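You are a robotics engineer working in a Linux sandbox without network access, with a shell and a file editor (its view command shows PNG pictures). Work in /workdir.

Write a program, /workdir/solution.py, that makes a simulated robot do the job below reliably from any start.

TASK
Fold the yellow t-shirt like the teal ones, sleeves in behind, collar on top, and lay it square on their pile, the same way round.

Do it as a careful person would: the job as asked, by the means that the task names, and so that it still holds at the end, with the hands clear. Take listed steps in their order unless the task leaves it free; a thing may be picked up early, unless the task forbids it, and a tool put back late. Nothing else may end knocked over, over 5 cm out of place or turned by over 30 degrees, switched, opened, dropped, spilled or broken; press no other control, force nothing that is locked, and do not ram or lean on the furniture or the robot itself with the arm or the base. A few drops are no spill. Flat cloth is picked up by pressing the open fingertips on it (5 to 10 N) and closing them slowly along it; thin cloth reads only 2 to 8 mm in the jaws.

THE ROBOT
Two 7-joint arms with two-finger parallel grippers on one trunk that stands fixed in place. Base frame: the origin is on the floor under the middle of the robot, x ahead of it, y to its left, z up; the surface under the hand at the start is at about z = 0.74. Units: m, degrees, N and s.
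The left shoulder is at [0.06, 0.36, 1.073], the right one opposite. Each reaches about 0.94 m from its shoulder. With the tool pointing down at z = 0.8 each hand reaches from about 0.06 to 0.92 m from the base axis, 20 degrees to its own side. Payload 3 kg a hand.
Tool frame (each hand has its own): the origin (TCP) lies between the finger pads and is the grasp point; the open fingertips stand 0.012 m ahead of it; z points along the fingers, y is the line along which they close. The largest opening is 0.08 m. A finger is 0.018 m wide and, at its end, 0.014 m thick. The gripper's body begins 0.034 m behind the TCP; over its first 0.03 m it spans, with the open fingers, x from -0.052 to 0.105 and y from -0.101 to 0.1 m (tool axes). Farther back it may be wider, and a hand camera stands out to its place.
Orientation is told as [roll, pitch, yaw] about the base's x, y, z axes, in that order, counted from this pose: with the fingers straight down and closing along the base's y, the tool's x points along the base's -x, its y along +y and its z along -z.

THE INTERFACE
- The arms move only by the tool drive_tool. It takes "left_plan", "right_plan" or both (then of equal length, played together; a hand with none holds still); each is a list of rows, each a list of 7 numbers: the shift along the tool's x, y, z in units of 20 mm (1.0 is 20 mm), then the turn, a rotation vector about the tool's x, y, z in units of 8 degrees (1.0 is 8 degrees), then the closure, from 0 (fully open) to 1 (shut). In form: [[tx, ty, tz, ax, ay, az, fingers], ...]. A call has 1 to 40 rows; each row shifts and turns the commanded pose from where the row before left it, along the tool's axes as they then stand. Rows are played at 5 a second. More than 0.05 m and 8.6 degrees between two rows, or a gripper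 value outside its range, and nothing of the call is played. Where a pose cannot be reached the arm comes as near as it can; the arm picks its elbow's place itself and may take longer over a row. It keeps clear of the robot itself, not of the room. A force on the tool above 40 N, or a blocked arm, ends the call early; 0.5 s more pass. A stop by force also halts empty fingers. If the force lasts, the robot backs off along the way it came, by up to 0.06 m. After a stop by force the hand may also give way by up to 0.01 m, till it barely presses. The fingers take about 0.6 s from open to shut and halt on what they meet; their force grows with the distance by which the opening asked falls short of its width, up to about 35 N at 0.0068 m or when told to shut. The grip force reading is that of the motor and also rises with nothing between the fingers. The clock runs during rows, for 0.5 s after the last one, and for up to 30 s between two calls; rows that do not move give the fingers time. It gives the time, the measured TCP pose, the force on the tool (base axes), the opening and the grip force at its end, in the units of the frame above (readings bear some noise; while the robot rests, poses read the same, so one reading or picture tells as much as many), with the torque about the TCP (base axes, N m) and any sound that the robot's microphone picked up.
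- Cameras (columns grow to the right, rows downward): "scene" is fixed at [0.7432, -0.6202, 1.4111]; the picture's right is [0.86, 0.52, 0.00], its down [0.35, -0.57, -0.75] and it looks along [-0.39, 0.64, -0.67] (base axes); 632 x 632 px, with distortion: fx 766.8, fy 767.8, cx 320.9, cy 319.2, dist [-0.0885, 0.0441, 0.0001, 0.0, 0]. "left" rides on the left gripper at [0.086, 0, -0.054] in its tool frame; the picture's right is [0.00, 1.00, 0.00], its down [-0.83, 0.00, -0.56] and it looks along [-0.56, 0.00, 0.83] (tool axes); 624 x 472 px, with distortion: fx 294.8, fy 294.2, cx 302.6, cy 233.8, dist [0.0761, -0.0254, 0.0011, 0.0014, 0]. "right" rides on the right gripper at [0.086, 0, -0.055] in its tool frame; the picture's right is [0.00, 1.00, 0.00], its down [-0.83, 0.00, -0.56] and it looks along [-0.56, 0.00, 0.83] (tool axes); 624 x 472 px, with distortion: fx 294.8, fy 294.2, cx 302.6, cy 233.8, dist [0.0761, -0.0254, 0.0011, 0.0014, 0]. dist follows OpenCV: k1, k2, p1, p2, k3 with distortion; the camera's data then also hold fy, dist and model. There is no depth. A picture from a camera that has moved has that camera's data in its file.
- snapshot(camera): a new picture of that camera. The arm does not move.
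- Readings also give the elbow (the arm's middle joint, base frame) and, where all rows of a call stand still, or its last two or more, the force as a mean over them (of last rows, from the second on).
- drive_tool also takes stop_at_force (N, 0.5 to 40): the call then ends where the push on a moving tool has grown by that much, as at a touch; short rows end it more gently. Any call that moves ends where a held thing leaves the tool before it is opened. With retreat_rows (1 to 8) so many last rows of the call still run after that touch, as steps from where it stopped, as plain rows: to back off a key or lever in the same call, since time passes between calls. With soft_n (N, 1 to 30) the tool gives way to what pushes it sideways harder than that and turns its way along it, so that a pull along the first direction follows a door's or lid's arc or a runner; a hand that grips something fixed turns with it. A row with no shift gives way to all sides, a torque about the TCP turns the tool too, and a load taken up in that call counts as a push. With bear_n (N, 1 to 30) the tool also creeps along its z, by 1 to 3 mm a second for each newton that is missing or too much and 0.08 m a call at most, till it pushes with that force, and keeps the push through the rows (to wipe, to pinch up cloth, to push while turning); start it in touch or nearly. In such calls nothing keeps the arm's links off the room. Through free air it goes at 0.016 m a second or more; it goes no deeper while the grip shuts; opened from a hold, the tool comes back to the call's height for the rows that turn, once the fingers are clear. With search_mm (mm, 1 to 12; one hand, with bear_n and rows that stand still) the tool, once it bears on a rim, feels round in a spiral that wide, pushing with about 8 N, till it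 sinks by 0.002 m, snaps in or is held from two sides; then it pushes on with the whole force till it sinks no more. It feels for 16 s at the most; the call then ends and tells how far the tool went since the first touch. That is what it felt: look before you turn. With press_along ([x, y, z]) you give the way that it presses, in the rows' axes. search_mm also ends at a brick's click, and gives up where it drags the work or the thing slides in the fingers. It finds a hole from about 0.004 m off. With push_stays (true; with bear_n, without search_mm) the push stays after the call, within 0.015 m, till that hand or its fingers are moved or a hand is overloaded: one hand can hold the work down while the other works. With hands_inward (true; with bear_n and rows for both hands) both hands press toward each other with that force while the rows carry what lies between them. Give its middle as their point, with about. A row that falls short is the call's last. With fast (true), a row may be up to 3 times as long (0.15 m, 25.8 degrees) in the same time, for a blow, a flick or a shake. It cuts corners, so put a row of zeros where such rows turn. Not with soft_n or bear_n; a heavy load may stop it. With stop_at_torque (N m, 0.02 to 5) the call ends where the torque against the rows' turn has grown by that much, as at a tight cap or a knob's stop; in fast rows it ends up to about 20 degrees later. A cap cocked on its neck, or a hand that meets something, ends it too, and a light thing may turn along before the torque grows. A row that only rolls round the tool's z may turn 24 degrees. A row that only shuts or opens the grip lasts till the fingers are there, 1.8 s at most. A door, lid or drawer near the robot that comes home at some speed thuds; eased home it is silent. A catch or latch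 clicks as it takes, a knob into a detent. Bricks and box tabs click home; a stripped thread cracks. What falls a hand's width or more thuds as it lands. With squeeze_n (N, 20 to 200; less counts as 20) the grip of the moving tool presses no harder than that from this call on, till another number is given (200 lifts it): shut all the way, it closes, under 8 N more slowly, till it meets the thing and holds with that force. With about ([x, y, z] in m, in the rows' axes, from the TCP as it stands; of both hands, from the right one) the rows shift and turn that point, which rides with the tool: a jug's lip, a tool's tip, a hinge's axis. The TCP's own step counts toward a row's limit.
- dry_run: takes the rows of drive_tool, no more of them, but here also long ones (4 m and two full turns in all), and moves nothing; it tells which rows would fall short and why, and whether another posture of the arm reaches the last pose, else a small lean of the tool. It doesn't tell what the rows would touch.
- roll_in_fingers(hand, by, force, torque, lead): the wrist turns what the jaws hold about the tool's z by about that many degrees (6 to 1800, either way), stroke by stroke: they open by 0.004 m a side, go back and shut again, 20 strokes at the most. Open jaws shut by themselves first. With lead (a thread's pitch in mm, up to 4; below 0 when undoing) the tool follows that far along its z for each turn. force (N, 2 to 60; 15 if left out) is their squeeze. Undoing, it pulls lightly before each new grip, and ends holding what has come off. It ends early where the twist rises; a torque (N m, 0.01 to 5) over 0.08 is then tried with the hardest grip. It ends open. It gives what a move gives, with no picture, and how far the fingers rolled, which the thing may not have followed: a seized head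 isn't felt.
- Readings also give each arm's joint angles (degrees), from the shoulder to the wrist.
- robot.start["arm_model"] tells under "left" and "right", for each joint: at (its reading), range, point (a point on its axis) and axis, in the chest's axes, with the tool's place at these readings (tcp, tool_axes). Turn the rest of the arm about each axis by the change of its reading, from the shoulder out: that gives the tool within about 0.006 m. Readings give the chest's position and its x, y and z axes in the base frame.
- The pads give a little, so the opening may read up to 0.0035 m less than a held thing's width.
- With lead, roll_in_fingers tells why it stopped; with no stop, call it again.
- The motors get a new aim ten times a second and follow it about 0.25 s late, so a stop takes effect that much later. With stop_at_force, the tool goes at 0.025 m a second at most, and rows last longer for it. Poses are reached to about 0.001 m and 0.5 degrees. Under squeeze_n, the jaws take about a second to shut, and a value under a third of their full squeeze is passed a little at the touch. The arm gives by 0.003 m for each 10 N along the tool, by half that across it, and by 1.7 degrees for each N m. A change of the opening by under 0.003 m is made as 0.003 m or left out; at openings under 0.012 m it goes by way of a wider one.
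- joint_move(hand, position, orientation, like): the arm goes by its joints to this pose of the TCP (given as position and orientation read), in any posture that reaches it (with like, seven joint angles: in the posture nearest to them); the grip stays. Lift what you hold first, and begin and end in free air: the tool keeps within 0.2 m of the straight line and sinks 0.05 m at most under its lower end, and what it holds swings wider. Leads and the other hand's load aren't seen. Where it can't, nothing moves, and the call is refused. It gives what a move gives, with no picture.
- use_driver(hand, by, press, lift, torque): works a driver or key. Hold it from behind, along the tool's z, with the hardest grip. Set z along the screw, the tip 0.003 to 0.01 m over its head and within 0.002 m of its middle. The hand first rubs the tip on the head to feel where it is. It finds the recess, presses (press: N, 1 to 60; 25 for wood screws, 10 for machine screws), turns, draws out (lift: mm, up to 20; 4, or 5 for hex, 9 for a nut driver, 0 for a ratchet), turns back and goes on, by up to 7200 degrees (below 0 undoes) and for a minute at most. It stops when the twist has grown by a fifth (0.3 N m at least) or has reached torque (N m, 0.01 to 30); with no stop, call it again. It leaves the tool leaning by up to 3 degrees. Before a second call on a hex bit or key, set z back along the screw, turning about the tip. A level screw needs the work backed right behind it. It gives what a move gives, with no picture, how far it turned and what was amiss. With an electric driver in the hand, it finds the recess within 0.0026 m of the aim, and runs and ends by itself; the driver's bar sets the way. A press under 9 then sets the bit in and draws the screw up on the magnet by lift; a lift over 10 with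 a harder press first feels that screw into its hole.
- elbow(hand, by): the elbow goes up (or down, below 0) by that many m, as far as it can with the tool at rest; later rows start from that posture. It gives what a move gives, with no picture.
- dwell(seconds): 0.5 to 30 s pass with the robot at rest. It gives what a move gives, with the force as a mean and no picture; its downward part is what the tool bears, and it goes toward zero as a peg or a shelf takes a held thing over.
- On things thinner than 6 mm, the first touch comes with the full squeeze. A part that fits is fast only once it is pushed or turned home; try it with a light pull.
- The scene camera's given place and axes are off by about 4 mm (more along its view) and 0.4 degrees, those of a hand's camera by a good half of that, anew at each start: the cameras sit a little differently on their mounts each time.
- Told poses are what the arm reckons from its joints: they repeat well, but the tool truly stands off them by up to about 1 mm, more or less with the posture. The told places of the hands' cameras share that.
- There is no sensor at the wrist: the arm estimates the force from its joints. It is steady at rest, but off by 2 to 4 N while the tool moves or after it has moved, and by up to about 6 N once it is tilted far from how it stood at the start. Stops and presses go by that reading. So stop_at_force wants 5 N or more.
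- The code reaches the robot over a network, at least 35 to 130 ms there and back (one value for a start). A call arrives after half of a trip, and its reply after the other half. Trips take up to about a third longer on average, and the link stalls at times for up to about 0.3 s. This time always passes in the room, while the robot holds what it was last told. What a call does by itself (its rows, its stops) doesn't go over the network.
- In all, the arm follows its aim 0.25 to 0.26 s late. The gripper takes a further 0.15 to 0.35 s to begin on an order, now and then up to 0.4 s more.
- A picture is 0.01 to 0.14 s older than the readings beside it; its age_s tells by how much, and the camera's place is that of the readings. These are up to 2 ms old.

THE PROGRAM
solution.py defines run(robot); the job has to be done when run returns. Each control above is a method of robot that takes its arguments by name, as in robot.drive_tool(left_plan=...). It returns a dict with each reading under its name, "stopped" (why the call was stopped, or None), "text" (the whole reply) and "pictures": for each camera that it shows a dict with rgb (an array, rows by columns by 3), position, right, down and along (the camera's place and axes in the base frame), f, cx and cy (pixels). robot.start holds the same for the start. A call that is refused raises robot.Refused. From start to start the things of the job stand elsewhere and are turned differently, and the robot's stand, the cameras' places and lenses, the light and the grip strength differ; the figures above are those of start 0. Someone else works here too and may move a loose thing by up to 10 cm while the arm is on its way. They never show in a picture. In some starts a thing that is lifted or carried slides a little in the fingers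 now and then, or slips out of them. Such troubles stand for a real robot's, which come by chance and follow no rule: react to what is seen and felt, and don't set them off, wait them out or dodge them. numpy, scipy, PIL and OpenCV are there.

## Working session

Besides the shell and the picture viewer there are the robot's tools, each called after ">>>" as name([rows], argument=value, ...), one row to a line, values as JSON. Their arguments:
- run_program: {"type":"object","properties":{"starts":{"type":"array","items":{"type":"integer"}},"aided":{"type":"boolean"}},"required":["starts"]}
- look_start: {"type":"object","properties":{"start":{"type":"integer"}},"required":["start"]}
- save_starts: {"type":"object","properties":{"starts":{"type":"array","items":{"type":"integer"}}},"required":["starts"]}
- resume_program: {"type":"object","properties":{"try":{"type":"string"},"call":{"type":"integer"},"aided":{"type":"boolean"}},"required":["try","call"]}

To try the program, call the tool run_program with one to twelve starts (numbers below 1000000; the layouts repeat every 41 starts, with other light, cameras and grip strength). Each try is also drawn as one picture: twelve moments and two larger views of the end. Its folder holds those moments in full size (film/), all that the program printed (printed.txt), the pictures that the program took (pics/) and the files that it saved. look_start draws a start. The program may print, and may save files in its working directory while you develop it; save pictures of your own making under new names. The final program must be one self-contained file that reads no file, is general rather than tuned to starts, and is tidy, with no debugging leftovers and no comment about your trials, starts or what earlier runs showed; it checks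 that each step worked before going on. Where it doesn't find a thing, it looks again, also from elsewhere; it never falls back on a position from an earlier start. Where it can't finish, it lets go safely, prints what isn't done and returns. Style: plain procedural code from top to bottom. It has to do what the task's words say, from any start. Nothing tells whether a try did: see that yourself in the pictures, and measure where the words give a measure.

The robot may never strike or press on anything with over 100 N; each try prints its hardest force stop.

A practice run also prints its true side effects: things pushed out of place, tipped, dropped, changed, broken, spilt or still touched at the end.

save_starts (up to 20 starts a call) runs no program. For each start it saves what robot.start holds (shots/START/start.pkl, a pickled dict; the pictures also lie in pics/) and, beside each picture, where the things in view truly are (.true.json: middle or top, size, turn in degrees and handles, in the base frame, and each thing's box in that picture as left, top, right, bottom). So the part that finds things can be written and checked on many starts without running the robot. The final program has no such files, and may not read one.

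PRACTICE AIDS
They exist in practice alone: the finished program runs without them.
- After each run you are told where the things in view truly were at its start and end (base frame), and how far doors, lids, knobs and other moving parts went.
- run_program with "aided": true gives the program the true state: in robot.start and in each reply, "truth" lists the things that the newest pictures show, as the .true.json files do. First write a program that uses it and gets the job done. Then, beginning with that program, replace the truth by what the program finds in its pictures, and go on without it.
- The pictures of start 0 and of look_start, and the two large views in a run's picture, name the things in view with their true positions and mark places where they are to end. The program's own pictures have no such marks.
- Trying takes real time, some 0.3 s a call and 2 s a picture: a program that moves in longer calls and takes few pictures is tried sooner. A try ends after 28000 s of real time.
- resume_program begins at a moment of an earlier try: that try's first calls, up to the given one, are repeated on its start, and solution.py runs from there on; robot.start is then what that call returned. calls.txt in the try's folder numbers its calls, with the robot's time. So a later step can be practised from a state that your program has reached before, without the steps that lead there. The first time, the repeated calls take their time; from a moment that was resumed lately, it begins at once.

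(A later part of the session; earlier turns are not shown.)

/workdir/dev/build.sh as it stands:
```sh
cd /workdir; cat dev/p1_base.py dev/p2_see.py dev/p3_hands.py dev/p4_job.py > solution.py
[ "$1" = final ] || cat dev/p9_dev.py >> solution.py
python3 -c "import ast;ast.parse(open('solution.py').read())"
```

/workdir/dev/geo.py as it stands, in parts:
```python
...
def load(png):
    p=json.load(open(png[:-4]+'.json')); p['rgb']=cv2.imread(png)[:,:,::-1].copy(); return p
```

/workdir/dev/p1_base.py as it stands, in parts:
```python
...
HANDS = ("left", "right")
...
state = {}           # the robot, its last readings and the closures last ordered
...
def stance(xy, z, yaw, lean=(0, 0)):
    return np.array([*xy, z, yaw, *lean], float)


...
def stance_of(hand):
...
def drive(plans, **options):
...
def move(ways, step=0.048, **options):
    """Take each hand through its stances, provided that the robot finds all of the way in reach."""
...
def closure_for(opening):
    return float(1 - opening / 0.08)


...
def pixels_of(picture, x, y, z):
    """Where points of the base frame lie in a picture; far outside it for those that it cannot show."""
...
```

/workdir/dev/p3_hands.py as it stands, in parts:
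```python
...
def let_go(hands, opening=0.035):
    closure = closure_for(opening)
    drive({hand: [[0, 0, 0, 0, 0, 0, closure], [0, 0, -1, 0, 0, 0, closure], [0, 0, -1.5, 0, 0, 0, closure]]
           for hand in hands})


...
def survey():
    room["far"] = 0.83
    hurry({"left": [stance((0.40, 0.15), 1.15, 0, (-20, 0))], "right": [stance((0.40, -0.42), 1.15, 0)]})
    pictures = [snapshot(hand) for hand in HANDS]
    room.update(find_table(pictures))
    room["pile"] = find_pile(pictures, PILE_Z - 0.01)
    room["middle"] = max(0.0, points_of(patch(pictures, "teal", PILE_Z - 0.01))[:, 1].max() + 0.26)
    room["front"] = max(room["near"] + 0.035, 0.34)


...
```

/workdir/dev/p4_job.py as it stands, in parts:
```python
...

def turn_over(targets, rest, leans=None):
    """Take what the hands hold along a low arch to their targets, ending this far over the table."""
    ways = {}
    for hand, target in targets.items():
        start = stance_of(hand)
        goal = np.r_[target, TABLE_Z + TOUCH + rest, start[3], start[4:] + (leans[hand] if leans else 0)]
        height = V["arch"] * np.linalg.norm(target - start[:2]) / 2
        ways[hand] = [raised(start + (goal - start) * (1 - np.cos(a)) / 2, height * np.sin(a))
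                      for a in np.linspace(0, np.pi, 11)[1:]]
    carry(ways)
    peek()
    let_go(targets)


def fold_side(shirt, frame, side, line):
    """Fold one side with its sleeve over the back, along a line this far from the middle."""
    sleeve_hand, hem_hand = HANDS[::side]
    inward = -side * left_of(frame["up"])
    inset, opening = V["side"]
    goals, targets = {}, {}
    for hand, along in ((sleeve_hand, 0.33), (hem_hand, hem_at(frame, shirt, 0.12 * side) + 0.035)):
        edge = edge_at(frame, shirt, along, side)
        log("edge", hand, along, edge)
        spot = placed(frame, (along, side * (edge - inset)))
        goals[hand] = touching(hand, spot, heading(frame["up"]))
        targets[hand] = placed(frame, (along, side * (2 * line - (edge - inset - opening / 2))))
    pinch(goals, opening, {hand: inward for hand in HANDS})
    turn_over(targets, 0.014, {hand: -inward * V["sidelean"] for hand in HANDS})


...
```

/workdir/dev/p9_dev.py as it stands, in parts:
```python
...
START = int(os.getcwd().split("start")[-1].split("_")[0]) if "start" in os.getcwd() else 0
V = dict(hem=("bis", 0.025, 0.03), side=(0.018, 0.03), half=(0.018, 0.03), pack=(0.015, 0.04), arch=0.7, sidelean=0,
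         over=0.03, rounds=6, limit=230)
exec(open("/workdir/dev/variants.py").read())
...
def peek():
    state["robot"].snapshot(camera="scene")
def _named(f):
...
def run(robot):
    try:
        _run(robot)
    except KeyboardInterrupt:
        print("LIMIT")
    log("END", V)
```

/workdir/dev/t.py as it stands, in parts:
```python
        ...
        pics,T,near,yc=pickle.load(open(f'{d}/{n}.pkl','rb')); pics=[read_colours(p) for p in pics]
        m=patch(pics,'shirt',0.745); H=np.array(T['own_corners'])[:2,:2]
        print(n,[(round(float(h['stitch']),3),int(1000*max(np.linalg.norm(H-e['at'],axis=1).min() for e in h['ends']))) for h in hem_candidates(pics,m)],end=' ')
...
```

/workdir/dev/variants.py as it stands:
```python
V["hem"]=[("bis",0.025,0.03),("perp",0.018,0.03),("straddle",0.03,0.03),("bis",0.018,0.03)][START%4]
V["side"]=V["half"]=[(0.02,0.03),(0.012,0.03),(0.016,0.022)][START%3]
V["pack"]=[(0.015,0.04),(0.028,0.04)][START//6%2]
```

```bash
cd /workdir; sed -i '/exec(open("\/workdir\/dev\/variants.py")/d' dev/p9_dev.py; sed -i 's#cat dev/p9_dev.py >>#cat dev/p9_dev.py dev/variants.py >>#' dev/build.sh; sh dev/build.sh
cat > dev/mock.py <<'E'
import sys,os,pickle,numpy as np,time
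from scipy.spatial.transform import Rotation as Rot
os.makedirs('/tmp/mock_start%s'%sys.argv[1],exist_ok=True); os.chdir('/tmp/mock_start%s'%sys.argv[1]); open('log.txt','w')
sys.path.insert(0,'/workdir'); import solution as S
R0=np.diag([-1.,1,-1])
class Robot:
    class Refused(Exception): pass
    def __init__(s,seq):
        s.p={'left':np.array([.48,.01,1.05]),'right':np.array([.5,-.39,1.05])}; s.R={h:R0 for h in s.p}; s.w={h:.08 for h in s.p}; s.t=0; s.seq=seq; s.k=-1
        s.start=s.read()
    def read(s):
        r={'time_s':s.t,'stopped':None,'text':'','pictures':{}}
        for h in s.p: r.update({h+'_position':s.p[h].tolist(),h+'_orientation':Rot.from_matrix(s.R[h]@R0).as_euler('xyz',degrees=True).tolist(),h+'_width':s.w[h],h+'_wrist_force':[0,0,0],h+'_grip_force':0})
        return r
    def dry_run(s,**k): return {'text':'ok'}
    def dwell(s,**k): return s.read()
    def drive_tool(s,**k):
        m=3 if k.get('fast') else 1
        assert len({len(k[h+'_plan']) for h in s.p if h+'_plan' in k})==1
        for h in s.p:
            for r in k.get(h+'_plan',[]):
                n=len(k[h+'_plan']); assert n<=40
                assert all(type(x) in(int,float) for x in r),r
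                assert np.linalg.norm(r[:3])*.02<=.05*m and np.linalg.norm(r[3:6])*8<=8.6*m and 0<=r[6]<=1,r
                s.p[h]=s.p[h]+s.R[h]@r[:3]*.02; s.R[h]=s.R[h]@Rot.from_rotvec(np.array(r[3:6])*8,degrees=True).as_matrix(); s.w[h]=max(.003,.08*(1-r[6]))
        s.t+=n*.2+.5; return s.read()
    def snapshot(s,camera):
        if camera=='left': s.k+=1; s.both=True
        pics=pickle.load(open(s.seq[min(s.k,len(s.seq)-1) if s.both else 0],'rb'))[0]
        if camera=='right': s.both=False
        return {'pictures':{camera:pics[camera=='right']}}
t=time.time(); S.run(Robot(['/workdir/runs/'+a+'.pkl' for a in sys.argv[2:]])); print(open('log.txt').read(),time.time()-t)
E
python3 dev/mock.py 0 006_start11/{survey,l0,l1,l2,l3} | cut -c1-200
```

```text
1.1     3 fast l [0.4  0.15 1.15] [  0. -38.  11.] w80.0 F[0 0 0] r [ 0.4  -0.42  1.15] [0. 0. 0.] w80.0 F[0 0 0] 
2.4     4 fast l [0.474 0.17  1.17 ] [ 0. -8.  0.] w80.0 F[0 0 0] r [ 0.474 -0.17   1.17 ] [-0. -8.  0.] w80.0 F[0 0 0] 
2.4 LOOK 0 []
2.4 flat 0.0594 0.2191 31.4938 False []
2.4 == draw_out
3.7     4 fast r [ 0.38 -0.5   1.12] [-0.  0. -0.] w80.0 F[0 0 0] 
5.4     6 fast l [0.568 0.078 0.765] [-36.  -0.   0.] w45.0 F[0 0 0] 
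7.3     7 bear_n l [0.568 0.078 0.765] [-36.  -0.   0.] w3.0 F[0 0 0] 
13.2     27 l [0.469 0.26  0.79 ] [-90.  -0.   0.] w3.0 F[0 0 0] 
14.3     3 l [0.469 0.26  0.84 ] [-90.  -0.   0.] w35.0 F[0 0 0] 
16.0     6 fast l [0.474 0.17  1.17 ] [ 0. -8. -0.] w80.0 F[0 0 0] r [ 0.474 -0.17   1.17 ] [ 0. -8. -0.] w80.0 F[0 0 0] 
16.0 LOOK 1 []
16.0 flat 0.0497 0.239 -61.7755 False []
16.0 == stretch
18.1     8 fast l [0.44  0.269 0.762] [-71.   0.   0.] w40.0 F[0 0 0] r [ 0.415 -0.073  0.762] [110.  -0.  -0.] w40.0 F[0 0 0] 
20.0     7 bear_n l [0.44  0.269 0.762] [-71.   0.   0.] w3.0 F[0 0 0] r [ 0.415 -0.073  0.762] [110.  -0.  -0.] w3.0 F[0 0 0] 
22.3     9 l [0.589 0.267 1.1  ] [-90.   0.   0.] w3.0 F[0 0 0] r [ 0.589 -0.067  1.1  ] [90. -0.  0.] w3.0 F[0 0 0] 
23.2     2 stop_at_force l [0.589 0.32  1.1  ] [-90.   0.   0.] w3.0 F[0 0 0] r [ 0.589 -0.12   1.1  ] [90. -0.  0.] w3.0 F[0 0 0] 
26.7     15 l [0.389 0.316 0.77 ] [-90.   0.   0.] w3.0 F[0 0 0] r [ 0.389 -0.116  0.77 ] [90. -0. -0.] w3.0 F[0 0 0] 
27.8     3 l [0.389 0.316 0.82 ] [-90.   0.   0.] w35.0 F[0 0 0] r [ 0.389 -0.116  0.82 ] [90. -0. -0.] w35.0 F[0 0 0] 
29.5     6 fast l [0.474 0.17  1.17 ] [ 0. -8.  0.] w80.0 F[0 0 0] r [ 0.474 -0.17   1.17 ] [-0. -8.  0.] w80.0 F[0 0 0] 
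29.5 LOOK 2 []
29.5 flat 0.0271 0.1729 19.6352 False [np.float32(0.089258194)]
29.5 == lay_by_hem
31.6     8 fast l [ 0.603 -0.067  0.76 ] [-101.   -0.   -0.] w30.0 F[0 0 0] r [ 0.389 -0.209  0.76 ] [-11.   0.  -0.] w30.0 F[0 0 0] 
34.9     14 bear_n l [ 0.589 -0.064  0.76 ] [-101.   -0.   -0.] w3.0 F[0 0 0] r [ 0.392 -0.195  0.76 ] [-11.   0.  -0.] w3.0 F[0 0 0] 
39.2     19 l [0.609 0.113 1.2  ] [-90.  16.  -7.] w3.0 F[0 0 0] r [ 0.609 -0.113  1.2  ] [90. 16.  7.] w3.0 F[0 0 0] 
40.3     3 stop_at_force l [0.609 0.146 1.2  ] [-90.  17.  -7.] w3.0 F[0 0 0] r [ 0.609 -0.146  1.2  ] [90. 17.  7.] w3.0 F[0 0 0] 
46.6     29 l [0.389 0.142 0.767] [-135.    0.   -0.] w3.0 F[0 0 0] r [ 0.389 -0.142  0.767] [135.  -0.  -0.] w3.0 F[0 0 0] 
47.7     3 l [0.389 0.142 0.817] [-135.    0.   -0.] w35.0 F[0 0 0] r [ 0.389 -0.142  0.817] [135.  -0.  -0.] w35.0 F[0 0 0] 
49.8     8 fast l [0.474 0.17  1.17 ] [-0. -8.  0.] w80.0 F[0 0 0] r [ 0.474 -0.17   1.17 ] [ 0. -8. -0.] w80.0 F[0 0 0] 
49.8 LOOK 3 []
49.8 flat 0.0065 0.0236 -1.6331 False [np.float32(0.27122664), np.float32(0.07746506)]
49.8 == fold_side
49.8 edge right 0.33 0.1858
49.8 edge left 0.0632 0.1471
51.9     8 fast r [ 0.663 -0.164  0.76 ] [-2.  0.  0.] w30.0 F[0 0 0] l [ 0.397 -0.118  0.76 ] [-2. -0.  0.] w30.0 F[0 0 0] 
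55.2     14 bear_n r [ 0.663 -0.149  0.76 ] [-2.  0.  0.] w3.0 F[0 0 0] l [ 0.398 -0.103  0.76 ] [-2. -0.  0.] w3.0 F[0 0 0] 
57.7     10 r [ 0.666 -0.037  0.769] [-2.  0.  0.] w3.0 F[0 0 0] l [ 0.398 -0.069  0.769] [-2. -0.  0.] w3.0 F[0 0 0] 
58.8     3 r [ 0.666 -0.037  0.819] [-2.  0.  0.] w35.0 F[0 0 0] l [ 0.398 -0.069  0.819] [-2. -0.  0.] w35.0 F[0 0 0] 
60.7     7 fast l [0.474 0.17  1.17 ] [-0. -8. -0.] w80.0 F[0 0 0] r [ 0.474 -0.17   1.17 ] [ 0. -8. -0.] w80.0 F[0 0 0] 
60.7 LOOK 4 []
60.7 == fold_side
60.7 edge left 0.33 0.1842
60.7 edge right 0.0664 0.1475
62.8     8 fast l [0.668 0.16  0.76 ] [1. 0. 0.] w30.0 F[0 0 0] r [0.405 0.118 0.76 ] [1. 0. 0.] w30.0 F[0 0 0] 
66.1     14 bear_n l [0.668 0.145 0.76 ] [1. 0. 0.] w3.0 F[0 0 0] r [0.405 0.103 0.76 ] [1. 0. 0.] w3.0 F[0 0 0] 
68.6     10 l [0.67  0.037 0.769] [1. 0. 0.] w3.0 F[0 0 0] r [0.406 0.068 0.769] [1. 0. 0.] w3.0 F[0 0 0] 
69.7     3 l [0.67  0.037 0.819] [1. 0. 0.] w35.0 F[0 0 0] r [0.406 0.068 0.819] [1. 0. 0.] w35.0 F[0 0 0] 
71.6     7 fast l [0.474 0.17  1.17 ] [ 0. -8.  0.] w80.0 F[0 0 0] r [ 0.474 -0.17   1.17 ] [ 0. -8.  0.] w80.0 F[0 0 0] 
71.6 LOOK 5 []
71.6 == fold_in_half
71.6 strip {'middle': array([0.562, 0.002]), 'up': array([ 1.  , -0.01]), 'length': np.float64(0.3956547003033534), 'width': np.float64(0.29488010972247547)}
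73.5     7 fast l [0.388 0.122 0.764] [-91.  -0. -12.] w30.0 F[0 0 0] r [ 0.382 -0.12   0.764] [89.  0. 12.] w30.0 F[0 0 0] 
76.8     14 bear_n l [0.403 0.122 0.764] [-91.  -0. -12.] w3.0 F[0 0 0] r [ 0.397 -0.12   0.764] [89.  0. 12.] w3.0 F[0 0 0] 
79.3     10 l [0.669 0.119 0.777] [-91.  -0. -12.] w3.0 F[0 0 0] r [ 0.67  -0.123  0.777] [89.  0. 12.] w3.0 F[0 0 0] 
80.4     3 l [0.669 0.13  0.826] [-91.  -0. -12.] w35.0 F[0 0 0] r [ 0.67  -0.133  0.826] [89.  0. 12.] w35.0 F[0 0 0] 
82.1     6 fast l [0.474 0.17  1.17 ] [-0. -8.  0.] w80.0 F[0 0 0] r [ 0.474 -0.17   1.17 ] [ 0. -8. -0.] w80.0 F[0 0 0] 
82.1 LOOK 6 []
83.4     4 fast l [0.38 0.5  1.12] [0. 0. 0.] w80.0 F[0 0 0] r [ 0.508 -0.409  1.05 ] [ -0. -15.  -0.] w80.0 F[0 0 0] 
84.9     5 fast l [0.474 0.17  1.17 ] [ 0. -8.  0.] w80.0 F[0 0 0] r [ 0.474 -0.17   1.17 ] [ 0. -8.  0.] w80.0 F[0 0 0] 
84.9 LOOK 7 []
84.9 == lay_on_pile
84.9 packet {'middle': array([0.562, 0.002]), 'up': array([ 1.  , -0.01]), 'length': np.float64(0.3956547003033534), 'width': np.float64(0.29488010972247547)} pile {'middle': array([ 0.528, -0.409]), 
86.2     4 fast l [0.38 0.5  1.12] [-0. -0. -0.] w80.0 F[0 0 0] 
88.1     7 fast r [0.379 0.004 0.768] [89.  0.  0.] w40.0 F[0 0 0] 
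91.8     16 bear_n r [0.399 0.004 0.768] [89.  0.  0.] w3.0 F[0 0 0] 
100.3     40 r [ 0.741 -0.489  1.198] [-111.   53.  -10.] w3.0 F[0 0 0] 
107.2     32 r [ 0.375 -0.352  0.809] [-111.    0.   -0.] w3.0 F[0 0 0] 
108.3     3 r [ 0.375 -0.352  0.859] [-111.    0.   -0.] w50.0 F[0 0 0] 
110.0     6 fast l [0.38 0.5  1.12] [ 0. -0. -0.] w80.0 F[0 0 0] r [ 0.508 -0.409  1.05 ] [  0. -15.  -0.] w50.0 F[0 0 0] 
110.0 END {'hem': ('bis', 0.025, 0.03), 'side': (0.02, 0.03), 'half': (0.02, 0.03), 'pack': (0.015, 0.04), 'arch': 0.7, 'sidelean': 0, 'over': 0.03, 'rounds': 6, 'limit': 230}
 3.3530967235565186
```

```bash
cd /workdir; python3 - <<'E'
s=open('dev/p3_hands.py').read()
s=s.replace('stance((0.40, 0.15), 1.15, 0, (-20, 0))','stance((0.36, 0.15), 1.15, 0, (-15, 0))')
open('dev/p3_hands.py','w').write(s)
s=open('dev/p4_job.py').read()
s=s.replace('''def turn_over(targets, rest, leans=None):''','''def turn_over(targets, rest, leans=None, stroke=None):''')
s=s.replace('''    peek()
    let_go(targets)
''','''    peek()
    if stroke is not None and V["stroke"]:
        drive({hand: [[0, 0, 0, 0, 0, 0, closure_for(0.035)]] for hand in targets})
        move({hand: [stance_of(hand) + np.r_[stroke * V["stroke"], 0, 0, 0, 0]] for hand in targets}, step=0.02)
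    let_go(targets)
''')
s=s.replace('''(2 * line - (edge - inset - opening / 2))''','''(2 * (line - 0.01 * (hand == hem_hand)) - (edge - inset - opening / 2))''')
s=s.replace('''turn_over(targets, 0.014, {hand: -inward * V["sidelean"] for hand in HANDS})''','''turn_over(targets, 0.012, {hand: -inward * V["sidelean"] for hand in HANDS}, inward)''')
s=s.replace("0.095)\n","0.093)\n")
open('dev/p4_job.py','w').write(s)
s=open('dev/p9_dev.py').read()
s=s.replace('''    state["robot"].snapshot(camera="scene")''','''    for c in ("scene", "left", "right"):
        state["robot"].snapshot(camera=c)''').replace("limit=230","limit=170")
open('dev/p9_dev.py','w').write(s)
E
cat > dev/variants.py <<'E'
V["hem"]=[("bis",0.025,0.03),("perp",0.018,0.03),("straddle",0.03,0.03),("bis",0.016,0.03)][START%4]
V["side"]=V["half"]=[(0.02,0.03),(0.006,0.03),(0.015,0.022)][START%3]
V["pack"]=[(0.015,0.04),(0.028,0.04)][START%2]
V["stroke"]=[0,0.04][START//6%2]
E
sh dev/build.sh; python3 dev/mock.py 7 006_start11/{survey,l0,l1,l2,l3} | cut -c1-200 | tail -3
cat > dev/stages.py <<'E'
import sys,glob,os,pickle
exec(open('/workdir/dev/p1_base.py').read())
# usage: stages.py run [starts] [looks a:b] [scale]
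run=sys.argv[1]; ds=sorted(glob.glob(f'/workdir/runs/{run}_start*'),key=lambda s:int(s.split('start')[-1].split('_')[0]))
if len(sys.argv)>2 and sys.argv[2]!='all': ds=[d for d in ds if d.split('start')[-1].split('_')[0] in sys.argv[2].split(',')]
sl=slice(*[int(x) if x else None for x in (sys.argv[3] if len(sys.argv)>3 else ':').split(':')])
res=float(sys.argv[4]) if len(sys.argv)>4 else 0.003
cols=int(sys.argv[5]) if len(sys.argv)>5 else 10
tiles=[]
for d in ds:
    for f in sorted(glob.glob(d+'/l[0-9]*.pkl'))[sl]:
        pics,T,rm,did=pickle.load(open(f,'rb'))
        X,Y=np.meshgrid(rm['near']+np.arange(0.56,-0.02,-res),rm['middle']+np.arange(0.32,-0.26,-res),indexing='ij')
        im=cv2.remap(pics[0]['rgb'],*pixels_of(pics[0],X,Y,.746),cv2.INTER_CUBIC)
        if T:
            for p,c in zip(T['own_corners']+[T['neck']],[(255,0,0)]*2+[(0,0,255)]*2+[(0,160,0)]): cv2.circle(im,(int((Y[0,0]-p[1])/res),int((X[0,0]-p[0])/res)),2,c,-1)
        cv2.putText(im,d.split('start')[-1]+' '+f[-6:-4]+' '+did,(3,12),0,.42,(255,255,255)); tiles.append(im)
while len(tiles)%cols: tiles.append(tiles[0]*0)
cv2.imwrite('/workdir/dev/o.png',np.vstack([np.hstack(tiles[i:i+cols]) for i in range(0,len(tiles),cols)])[:,:,::-1])
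E
```

```text
112.6     6 fast l [0.38 0.5  1.12] [ 0. -0. -0.] w80.0 F[0 0 0] r [ 0.508 -0.409  1.05 ] [  0. -15.  -0.] w50.0 F[0 0 0] 
112.6 END {'hem': ('bis', 0.016, 0.03), 'side': (0.006, 0.03), 'half': (0.006, 0.03), 'pack': (0.028, 0.04), 'arch': 0.7, 'sidelean': 0, 'over': 0.03, 'rounds': 6, 'limit': 170, 'stroke': 0.04}
 4.292882442474365
```

>>> run_program(starts=[0,1,2,3,4,5,6,7,8,9,10,11], aided=true)

```text
start 0: the program ran to its end; ended at 122 s after 80 calls; force stops 0; side effects: none; picture: runs/009_start0/film.png
truly, at the start (base frame, m): yellow t-shirt middle [0.632, -0.176, 0.766], its own corners (two of the hem, then the upper outer ends) [[0.649, -0.185, 0.741], [0.623, -0.123, 0.741], [0.606, -0.084, 0.745], [0.688, -0.257, 0.741]], the middle of its top edge [0.647, -0.061, 0.741], 24% lying open; folded t-shirt middle [0.696, -0.6, 0.771], turned -63.0 degrees; folded t-shirt middle [0.703, -0.595, 0.75], turned -65.0 degrees
truly, at the end (base frame, m): yellow t-shirt middle [0.482, 0.017, 0.756], its own corners (two of the hem, then the upper outer ends) [[0.377, 0.055, 0.742], [0.457, 0.277, 0.753], [0.454, 0.056, 0.741], [0.419, -0.081, 0.741]], the middle of its top edge [0.531, -0.144, 0.742], 37% lying open
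Not done: the shirt would not spread out

start 1: the program ran to its end; ended at 67 s after 56 calls; force stops 5, the hardest at 40 N; side effects: none; picture: runs/009_start1/film.png
truly, at the start (base frame, m): yellow t-shirt middle [0.674, 0.009, 0.766], its own corners (two of the hem, then the upper outer ends) [[0.691, 0.002, 0.741], [0.661, 0.061, 0.741], [0.642, 0.099, 0.745], [0.735, -0.068, 0.741]], the middle of its top edge [0.682, 0.124, 0.741], 24% lying open; folded t-shirt middle [0.685, -0.34, 0.771], turned -89.0 degrees; folded t-shirt middle [0.695, -0.337, 0.75], turned -92.0 degrees
truly, at the end (base frame, m): yellow t-shirt middle [0.506, 0.08, 0.753], its own corners (two of the hem, then the upper outer ends) [[0.544, -0.147, 0.743], [0.53, -0.049, 0.742], [0.467, 0.136, 0.741], [0.568, 0.025, 0.741]], the middle of its top edge [0.519, 0.26, 0.741], 34% lying open; folded t-shirt middle [0.685, -0.34, 0.771], turned -89.0 degrees; folded t-shirt middle [0.695, -0.337, 0.75], turned -92.0 degrees
Not done: the shirt would not spread out

start 2: the program ran to its end; ended at 128 s after 90 calls; force stops 0; side effects: child tee is still touched; picture: runs/009_start2/film.png
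truly, at the start (base frame, m): yellow t-shirt middle [0.578, -0.135, 0.766], its own corners (two of the hem, then the upper outer ends) [[0.597, -0.136, 0.741], [0.547, -0.092, 0.741], [0.515, -0.064, 0.745], [0.664, -0.185, 0.741]], the middle of its top edge [0.542, -0.026, 0.741], 24% lying open; folded t-shirt middle [0.591, -0.584, 0.771], turned -99.0 degrees; folded t-shirt middle [0.601, -0.588, 0.75], turned -101.0 degrees
truly, at the end (base frame, m): yellow t-shirt middle [0.536, 0.006, 0.748], its own corners (two of the hem, then the upper outer ends) [[0.317, -0.036, 0.751], [0.367, 0.005, 0.762], [0.636, 0.136, 0.741], [0.62, -0.089, 0.757]], the middle of its top edge [0.721, -0.004, 0.742], 63% lying open
Not done: stopped in row 7 (right hand): the arm was blocked; the commanded pose is now the measured one

start 3: the program ran to its end; ended at 126 s after 87 calls; force stops 1, the hardest at 40 N; side effects: child tee is still touched; picture: runs/009_start3/film.png
truly, at the start (base frame, m): yellow t-shirt middle [0.542, -0.107, 0.766], its own corners (two of the hem, then the upper outer ends) [[0.561, -0.106, 0.741], [0.506, -0.068, 0.741], [0.471, -0.045, 0.745], [0.633, -0.146, 0.741]], the middle of its top edge [0.493, -0.003, 0.741], 24% lying open; folded t-shirt middle [0.545, -0.551, 0.771], turned -98.0 degrees; folded t-shirt middle [0.555, -0.555, 0.75], turned -101.0 degrees
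truly, at the end (base frame, m): yellow t-shirt middle [0.526, 0.006, 0.749], its own corners (two of the hem, then the upper outer ends) [[0.321, -0.016, 0.757], [0.341, 0.062, 0.749], [0.624, -0.021, 0.758], [0.601, -0.073, 0.758]], the middle of its top edge [0.716, 0.012, 0.75], 51% lying open
Not done: the left hand holds no cloth

start 4: the program ran to its end; ended at 143 s after 113 calls; force stops 0; side effects: none; picture: runs/009_start4/film.png
truly, at the start (base frame, m): yellow t-shirt middle [0.661, -0.113, 0.766], its own corners (two of the hem, then the upper outer ends) [[0.677, -0.123, 0.741], [0.655, -0.06, 0.741], [0.64, -0.02, 0.745], [0.712, -0.198, 0.741]], the middle of its top edge [0.682, 0.0, 0.741], 24% lying open; folded t-shirt middle [0.623, -0.37, 0.771], turned -81.0 degrees; folded t-shirt middle [0.634, -0.359, 0.75], turned -84.0 degrees
truly, at the end (base frame, m): yellow t-shirt middle [0.641, -0.374, 0.801], its own corners (two of the hem, then the upper outer ends) [[0.638, -0.3, 0.783], [0.687, -0.427, 0.786], [0.763, -0.401, 0.75], [0.628, -0.333, 0.801]], the middle of its top edge [0.734, -0.364, 0.793], 25% lying open; folded t-shirt middle [0.622, -0.371, 0.771], turned -81.0 degrees; folded t-shirt middle [0.634, -0.359, 0.75], turned -84.0 degrees

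start 5: the program ran to its end; ended at 158 s after 129 calls; force stops 2, the hardest at 40 N; side effects: none; picture: runs/009_start5/film.png
truly, at the start (base frame, m): yellow t-shirt middle [0.516, -0.199, 0.766], its own corners (two of the hem, then the upper outer ends) [[0.531, -0.211, 0.741], [0.514, -0.146, 0.741], [0.503, -0.105, 0.745], [0.558, -0.288, 0.741]], the middle of its top edge [0.547, -0.089, 0.741], 24% lying open; folded t-shirt middle [0.452, -0.627, 0.771], turned -92.0 degrees; folded t-shirt middle [0.462, -0.626, 0.75], turned -94.0 degrees
truly, at the end (base frame, m): yellow t-shirt middle [0.496, -0.639, 0.796], its own corners (two of the hem, then the upper outer ends) [[0.582, -0.626, 0.786], [0.515, -0.694, 0.794], [0.526, -0.647, 0.789], [0.618, -0.544, 0.741]], the middle of its top edge [0.571, -0.636, 0.772], 28% lying open; folded t-shirt middle [0.452, -0.627, 0.771], turned -92.0 degrees; folded t-shirt middle [0.462, -0.626, 0.75], turned -94.0 degrees

start 6: the program ran to its end; ended at 124 s after 74 calls; force stops 0; side effects: none; picture: runs/009_start6/film.png
truly, at the start (base frame, m): yellow t-shirt middle [0.65, -0.036, 0.766], its own corners (two of the hem, then the upper outer ends) [[0.668, -0.04, 0.741], [0.626, 0.012, 0.741], [0.599, 0.045, 0.745], [0.725, -0.099, 0.741]], the middle of its top edge [0.633, 0.078, 0.741], 24% lying open; folded t-shirt middle [0.536, -0.435, 0.771], turned -68.0 degrees; folded t-shirt middle [0.544, -0.427, 0.75], turned -70.0 degrees
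truly, at the end (base frame, m): yellow t-shirt middle [0.449, 0.138, 0.749], its own corners (two of the hem, then the upper outer ends) [[0.392, -0.079, 0.744], [0.598, 0.028, 0.749], [0.532, 0.263, 0.741], [0.55, 0.129, 0.741]], the middle of its top edge [0.371, 0.285, 0.751], 53% lying open; folded t-shirt middle [0.544, -0.427, 0.75], turned -70.0 degrees; folded t-shirt middle [0.536, -0.435, 0.771], turned -68.0 degrees
Not done: the shirt would not spread out

start 7: the program ran to its end; ended at 87 s after 66 calls; force stops 4, the hardest at 40 N; side effects: none; picture: runs/009_start7/film.png
truly, at the start (base frame, m): yellow t-shirt middle [0.652, -0.051, 0.766], its own corners (two of the hem, then the upper outer ends) [[0.667, -0.064, 0.741], [0.654, 0.002, 0.741], [0.646, 0.043, 0.745], [0.69, -0.143, 0.741]], the middle of its top edge [0.691, 0.057, 0.741], 24% lying open; folded t-shirt middle [0.663, -0.52, 0.771], turned -61.0 degrees; folded t-shirt middle [0.669, -0.516, 0.75], turned -63.0 degrees
truly, at the end (base frame, m): yellow t-shirt middle [0.46, 0.135, 0.749], its own corners (two of the hem, then the upper outer ends) [[0.391, -0.141, 0.755], [0.578, -0.004, 0.742], [0.533, 0.345, 0.745], [0.59, 0.133, 0.749]], the middle of its top edge [0.4, 0.309, 0.762], 53% lying open
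Not done: the shirt would not spread out

start 8: the program ran to its end; ended at 116 s after 85 calls; force stops 1, the hardest at 40 N; side effects: none; picture: runs/009_start8/film.png
truly, at the start (base frame, m): yellow t-shirt middle [0.629, -0.168, 0.766], its own corners (two of the hem, then the upper outer ends) [[0.645, -0.178, 0.741], [0.623, -0.115, 0.741], [0.608, -0.075, 0.745], [0.68, -0.253, 0.741]], the middle of its top edge [0.651, -0.055, 0.741], 24% lying open; folded t-shirt middle [0.604, -0.42, 0.771], turned -69.0 degrees; folded t-shirt middle [0.612, -0.412, 0.75], turned -71.0 degrees
truly, at the end (base frame, m): yellow t-shirt middle [0.556, 0.003, 0.749], its own corners (two of the hem, then the upper outer ends) [[0.341, -0.049, 0.764], [0.364, 0.052, 0.748], [0.645, 0.01, 0.752], [0.677, -0.008, 0.754]], the middle of its top edge [0.747, -0.031, 0.745], 53% lying open; folded t-shirt middle [0.612, -0.412, 0.75], turned -71.0 degrees; folded t-shirt middle [0.604, -0.42, 0.771], turned -69.0 degrees
Not done: right hand would fall short: row 1, 2 (row 1: the arm would meet the other arm; short by 0.037 m and 0.0 degrees; another posture of the arm reaches the last pose)

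start 9: the program ran to its end; ended at 25 s after 24 calls; force stops 3, the hardest at 40 N; side effects: none; picture: runs/009_start9/film.png
truly, at the start (base frame, m): yellow t-shirt middle [0.67, -0.261, 0.766], its own corners (two of the hem, then the upper outer ends) [[0.687, -0.27, 0.741], [0.658, -0.209, 0.741], [0.64, -0.171, 0.745], [0.729, -0.341, 0.741]], the middle of its top edge [0.68, -0.147, 0.741], 24% lying open; folded t-shirt middle [0.565, -0.649, 0.771], turned -80.0 degrees; folded t-shirt middle [0.576, -0.637, 0.75], turned -82.0 degrees
truly, at the end (base frame, m): yellow t-shirt middle [0.672, -0.26, 0.765], its own corners (two of the hem, then the upper outer ends) [[0.687, -0.27, 0.741], [0.658, -0.209, 0.741], [0.639, -0.171, 0.746], [0.729, -0.341, 0.741]], the middle of its top edge [0.671, -0.15, 0.742], 24% lying open; folded t-shirt middle [0.565, -0.649, 0.771], turned -80.0 degrees; folded t-shirt middle [0.576, -0.637, 0.75], turned -82.0 degrees
Not done: stopped in row 1 (left hand): the force on the tool passed its limit at 40 N (the readings are from after the stop); the commanded pose is now the measured one

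start 10: the program ran to its end; ended at 92 s after 62 calls; force stops 0; side effects: none; picture: runs/009_start10/film.png
truly, at the start (base frame, m): yellow t-shirt middle [0.688, 0.064, 0.766], its own corners (two of the hem, then the upper outer ends) [[0.706, 0.058, 0.741], [0.669, 0.114, 0.741], [0.646, 0.149, 0.745], [0.758, -0.007, 0.741]], the middle of its top edge [0.682, 0.178, 0.741], 24% lying open; folded t-shirt middle [0.742, -0.311, 0.771], turned -74.0 degrees; folded t-shirt middle [0.752, -0.3, 0.75], turned -76.0 degrees
truly, at the end (base frame, m): yellow t-shirt middle [0.677, -0.084, 0.751], its own corners (two of the hem, then the upper outer ends) [[0.402, -0.117, 0.747], [0.617, -0.108, 0.742], [0.878, -0.158, 0.742], [0.747, -0.148, 0.748]], the middle of its top edge [0.828, -0.02, 0.752], 45% lying open
Not done: the shirt would not spread out

start 11: the program ran to its end; ended at 93 s after 67 calls; force stops 0; side effects: child tee is still touched; picture: runs/009_start11/film.png
truly, at the start (base frame, m): yellow t-shirt middle [0.633, -0.02, 0.766], its own corners (two of the hem, then the upper outer ends) [[0.652, -0.02, 0.741], [0.601, 0.023, 0.741], [0.569, 0.05, 0.745], [0.72, -0.068, 0.741]], the middle of its top edge [0.595, 0.089, 0.741], 24% lying open; folded t-shirt middle [0.533, -0.407, 0.771], turned -110.0 degrees; folded t-shirt middle [0.543, -0.404, 0.75], turned -113.0 degrees
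truly, at the end (base frame, m): yellow t-shirt middle [0.59, 0.013, 0.747], its own corners (two of the hem, then the upper outer ends) [[0.364, -0.072, 0.756], [0.383, 0.125, 0.758], [0.712, 0.201, 0.741], [0.679, -0.067, 0.769]], the middle of its top edge [0.787, -0.019, 0.742], 74% lying open
Not done: the left hand holds no cloth
```

```bash
cd /workdir; python3 dev/stages.py 009 all 1: 0.003 10; for s in 0 1 2 3 4 5 6 7 8 9 10 11; do echo "#$s"; grep -E "trouble|==|bear_n|passed" runs/009_start$s/log.txt | sed -E 's/\[[^]]*\] \[[^]]*\] w/w/g; s/F\[[^]]*\]//g; s/the force on the tool passed its limit at//; s/\(the readings.*//' | cut -c1-110 | awk '{$1=""; printf "%s;", $0} END {print ""}'; done
```

```text
#0
 == draw_out; 7 bear_n l w3.9; == stretch; 7 bear_n l w3.9 r w3.9; == lay_by_hem; 14 bear_n l w3.1 r w3.1; trouble stopped in row 3 (right hand): the held thing left the tool; the commanded pose is now the measur; == draw_out; 7 bear_n l w3.4; == stretch; 7 bear_n l w3.4 r w3.4; == draw_out; 7 bear_n l w2.9;
#1
 == draw_out; 7 bear_n l w3.7; == stretch; 7 bear_n l w3.7 r w20.0 stopped in row 7 (left hand): 40 N; trouble stopped in row 7 (left hand): 40 N; == stretch; 7 bear_n l w23.1 r w9.9 stopped in row 7 (left hand): 40 N; trouble stopped in row 7 (left hand): 40 N; == stretch; 7 bear_n l w14.3 r w20.0 stopped in row 7 (left hand): 40 N; trouble stopped in row 7 (left hand): 40 N; == stretch; 7 bear_n l w3.7 r w4.8 stopped in row 7 (left hand): 40 N; trouble stopped in row 7 (left hand): 40 N; == stretch; 7 bear_n l w26.0 r w5.1 stopped in row 7 (left hand): 40 N; trouble stopped in row 7 (left hand): 40 N;
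#2
 == draw_out; 7 bear_n l w4.0; == stretch; 7 bear_n l w4.5 r w4.5; == lay_by_hem; 7 bear_n l w1.8 r w4.0; == lay_by_hem; 7 bear_n l w3.0 r w3.2; == fold_side; 12 bear_n r w4.5 l w1.3; == fold_side; 12 bear_n l w4.0 r w1.5; == fold_in_half;
#3
 == draw_out; 7 bear_n l w4.9 stopped in row 7 (left hand): 40 N; trouble stopped in row 7 (left hand): 40 N; == draw_out; 7 bear_n l w7.3; == stretch; 7 bear_n l w4.1 r w4.1; == lay_by_hem; 14 bear_n l w4.4 r w3.6; == fold_side; 14 bear_n r w5.3 l w3.7; == fold_side; 14 bear_n l w2.4 r w3.9; == fold_in_half; 14 bear_n l w0.0 r w3.1;
#4
 == draw_out; 7 bear_n l w4.5; == stretch; 7 bear_n l w3.9 r w4.3; == lay_by_hem; 14 bear_n l w3.4 r w3.8; == fold_side; 14 bear_n r w3.6 l w5.6; == fold_side; 14 bear_n l w4.8 r w4.6; == fold_in_half; 14 bear_n l w2.4 r w2.9; == lay_on_pile; 16 bear_n r w7.1;
#5
 == draw_out; 7 bear_n l w3.7; == stretch; 7 bear_n l w34.1 r w30.1 stopped in row 7 (left hand): 40 N; trouble stopped in row 7 (left hand): 40 N; == stretch; 7 bear_n l w3.7 r w4.2 stopped in row 7 (left hand): 40 N; trouble stopped in row 7 (left hand): 40 N; == stretch; 7 bear_n l w3.3 r w3.5; == lay_by_hem; 14 bear_n l w2.9 r w3.5; == fold_side; 12 bear_n r w2.2 l w2.0; == fold_side; 12 bear_n l w2.9 r w2.4; == fold_in_half; 12 bear_n l w4.4 r w5.3; == lay_on_pile; 16 bear_n r w5.9;
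#6
 == draw_out; 7 bear_n l w3.9; == lay_by_hem; 7 bear_n l w2.3 r w4.2; == lay_by_hem; 7 bear_n l w3.4 r w4.7; == stretch; 7 bear_n l w4.4 r w4.4; == lay_by_hem; 7 bear_n l w0.0 r w4.2; trouble the left hand holds no cloth; == lay_by_hem; 7 bear_n l w0.0 r w4.1; trouble the left hand holds no cloth;
#7
 == draw_out; 7 bear_n l w6.5; == stretch; 7 bear_n l w3.7 r w4.8 stopped in row 7 (left hand): 40 N; trouble stopped in row 7 (left hand): 40 N; == stretch; 7 bear_n l w22.8 r w4.1 stopped in row 7 (left hand): 40 N; trouble stopped in row 7 (left hand): 40 N; == stretch; 7 bear_n l w3.7 r w4.1; == draw_out; 7 bear_n l w24.1 stopped in row 7 (left hand): 40 N; trouble stopped in row 7 (left hand): 40 N; == draw_out; 7 bear_n l w41.7 stopped in row 7 (left hand): 40 N; trouble stopped in row 7 (left hand): 40 N;
#8
 == draw_out; 7 bear_n l w4.4; == stretch; 7 bear_n l w3.7 r w20.1 stopped in row 7 (left hand): 40 N; trouble stopped in row 7 (left hand): 40 N; == stretch; 7 bear_n l w3.7 r w4.1; == lay_by_hem; 14 bear_n l w3.1 r w2.0; == fold_side; 12 bear_n r w2.7 l w3.1; == fold_side; 12 bear_n l w1.4 r w1.7;
#9
 == draw_out; 7 bear_n l w3.6 stopped in row 7 (left hand): 40 N; trouble stopped in row 7 (left hand): 40 N; == draw_out; 7 bear_n l w5.7 stopped in row 7 (left hand): 40 N; trouble stopped in row 7 (left hand): 40 N; 3 l w35.1 r w35.7 stopped in row 1 (left hand): 40 N;
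#10
 == draw_out; 7 bear_n l w4.0; == stretch; 7 bear_n l w4.0 r w4.0; == lay_by_hem; 7 bear_n l w0.0 r w5.0; trouble the left hand holds no cloth; == lay_by_hem; 7 bear_n l w1.6 r w6.2; == stretch; trouble the cloth lies out of the left hand's reach; == stretch; trouble the cloth lies out of the left hand's reach;
#11
 == draw_out; 7 bear_n l w4.0; == stretch; 7 bear_n l w4.1 r w4.1; == lay_by_hem; 14 bear_n l w4.0 r w2.3; == fold_side; 12 bear_n r w1.8 l w3.1; == fold_side; 12 bear_n l w0.0 r w2.3;
```

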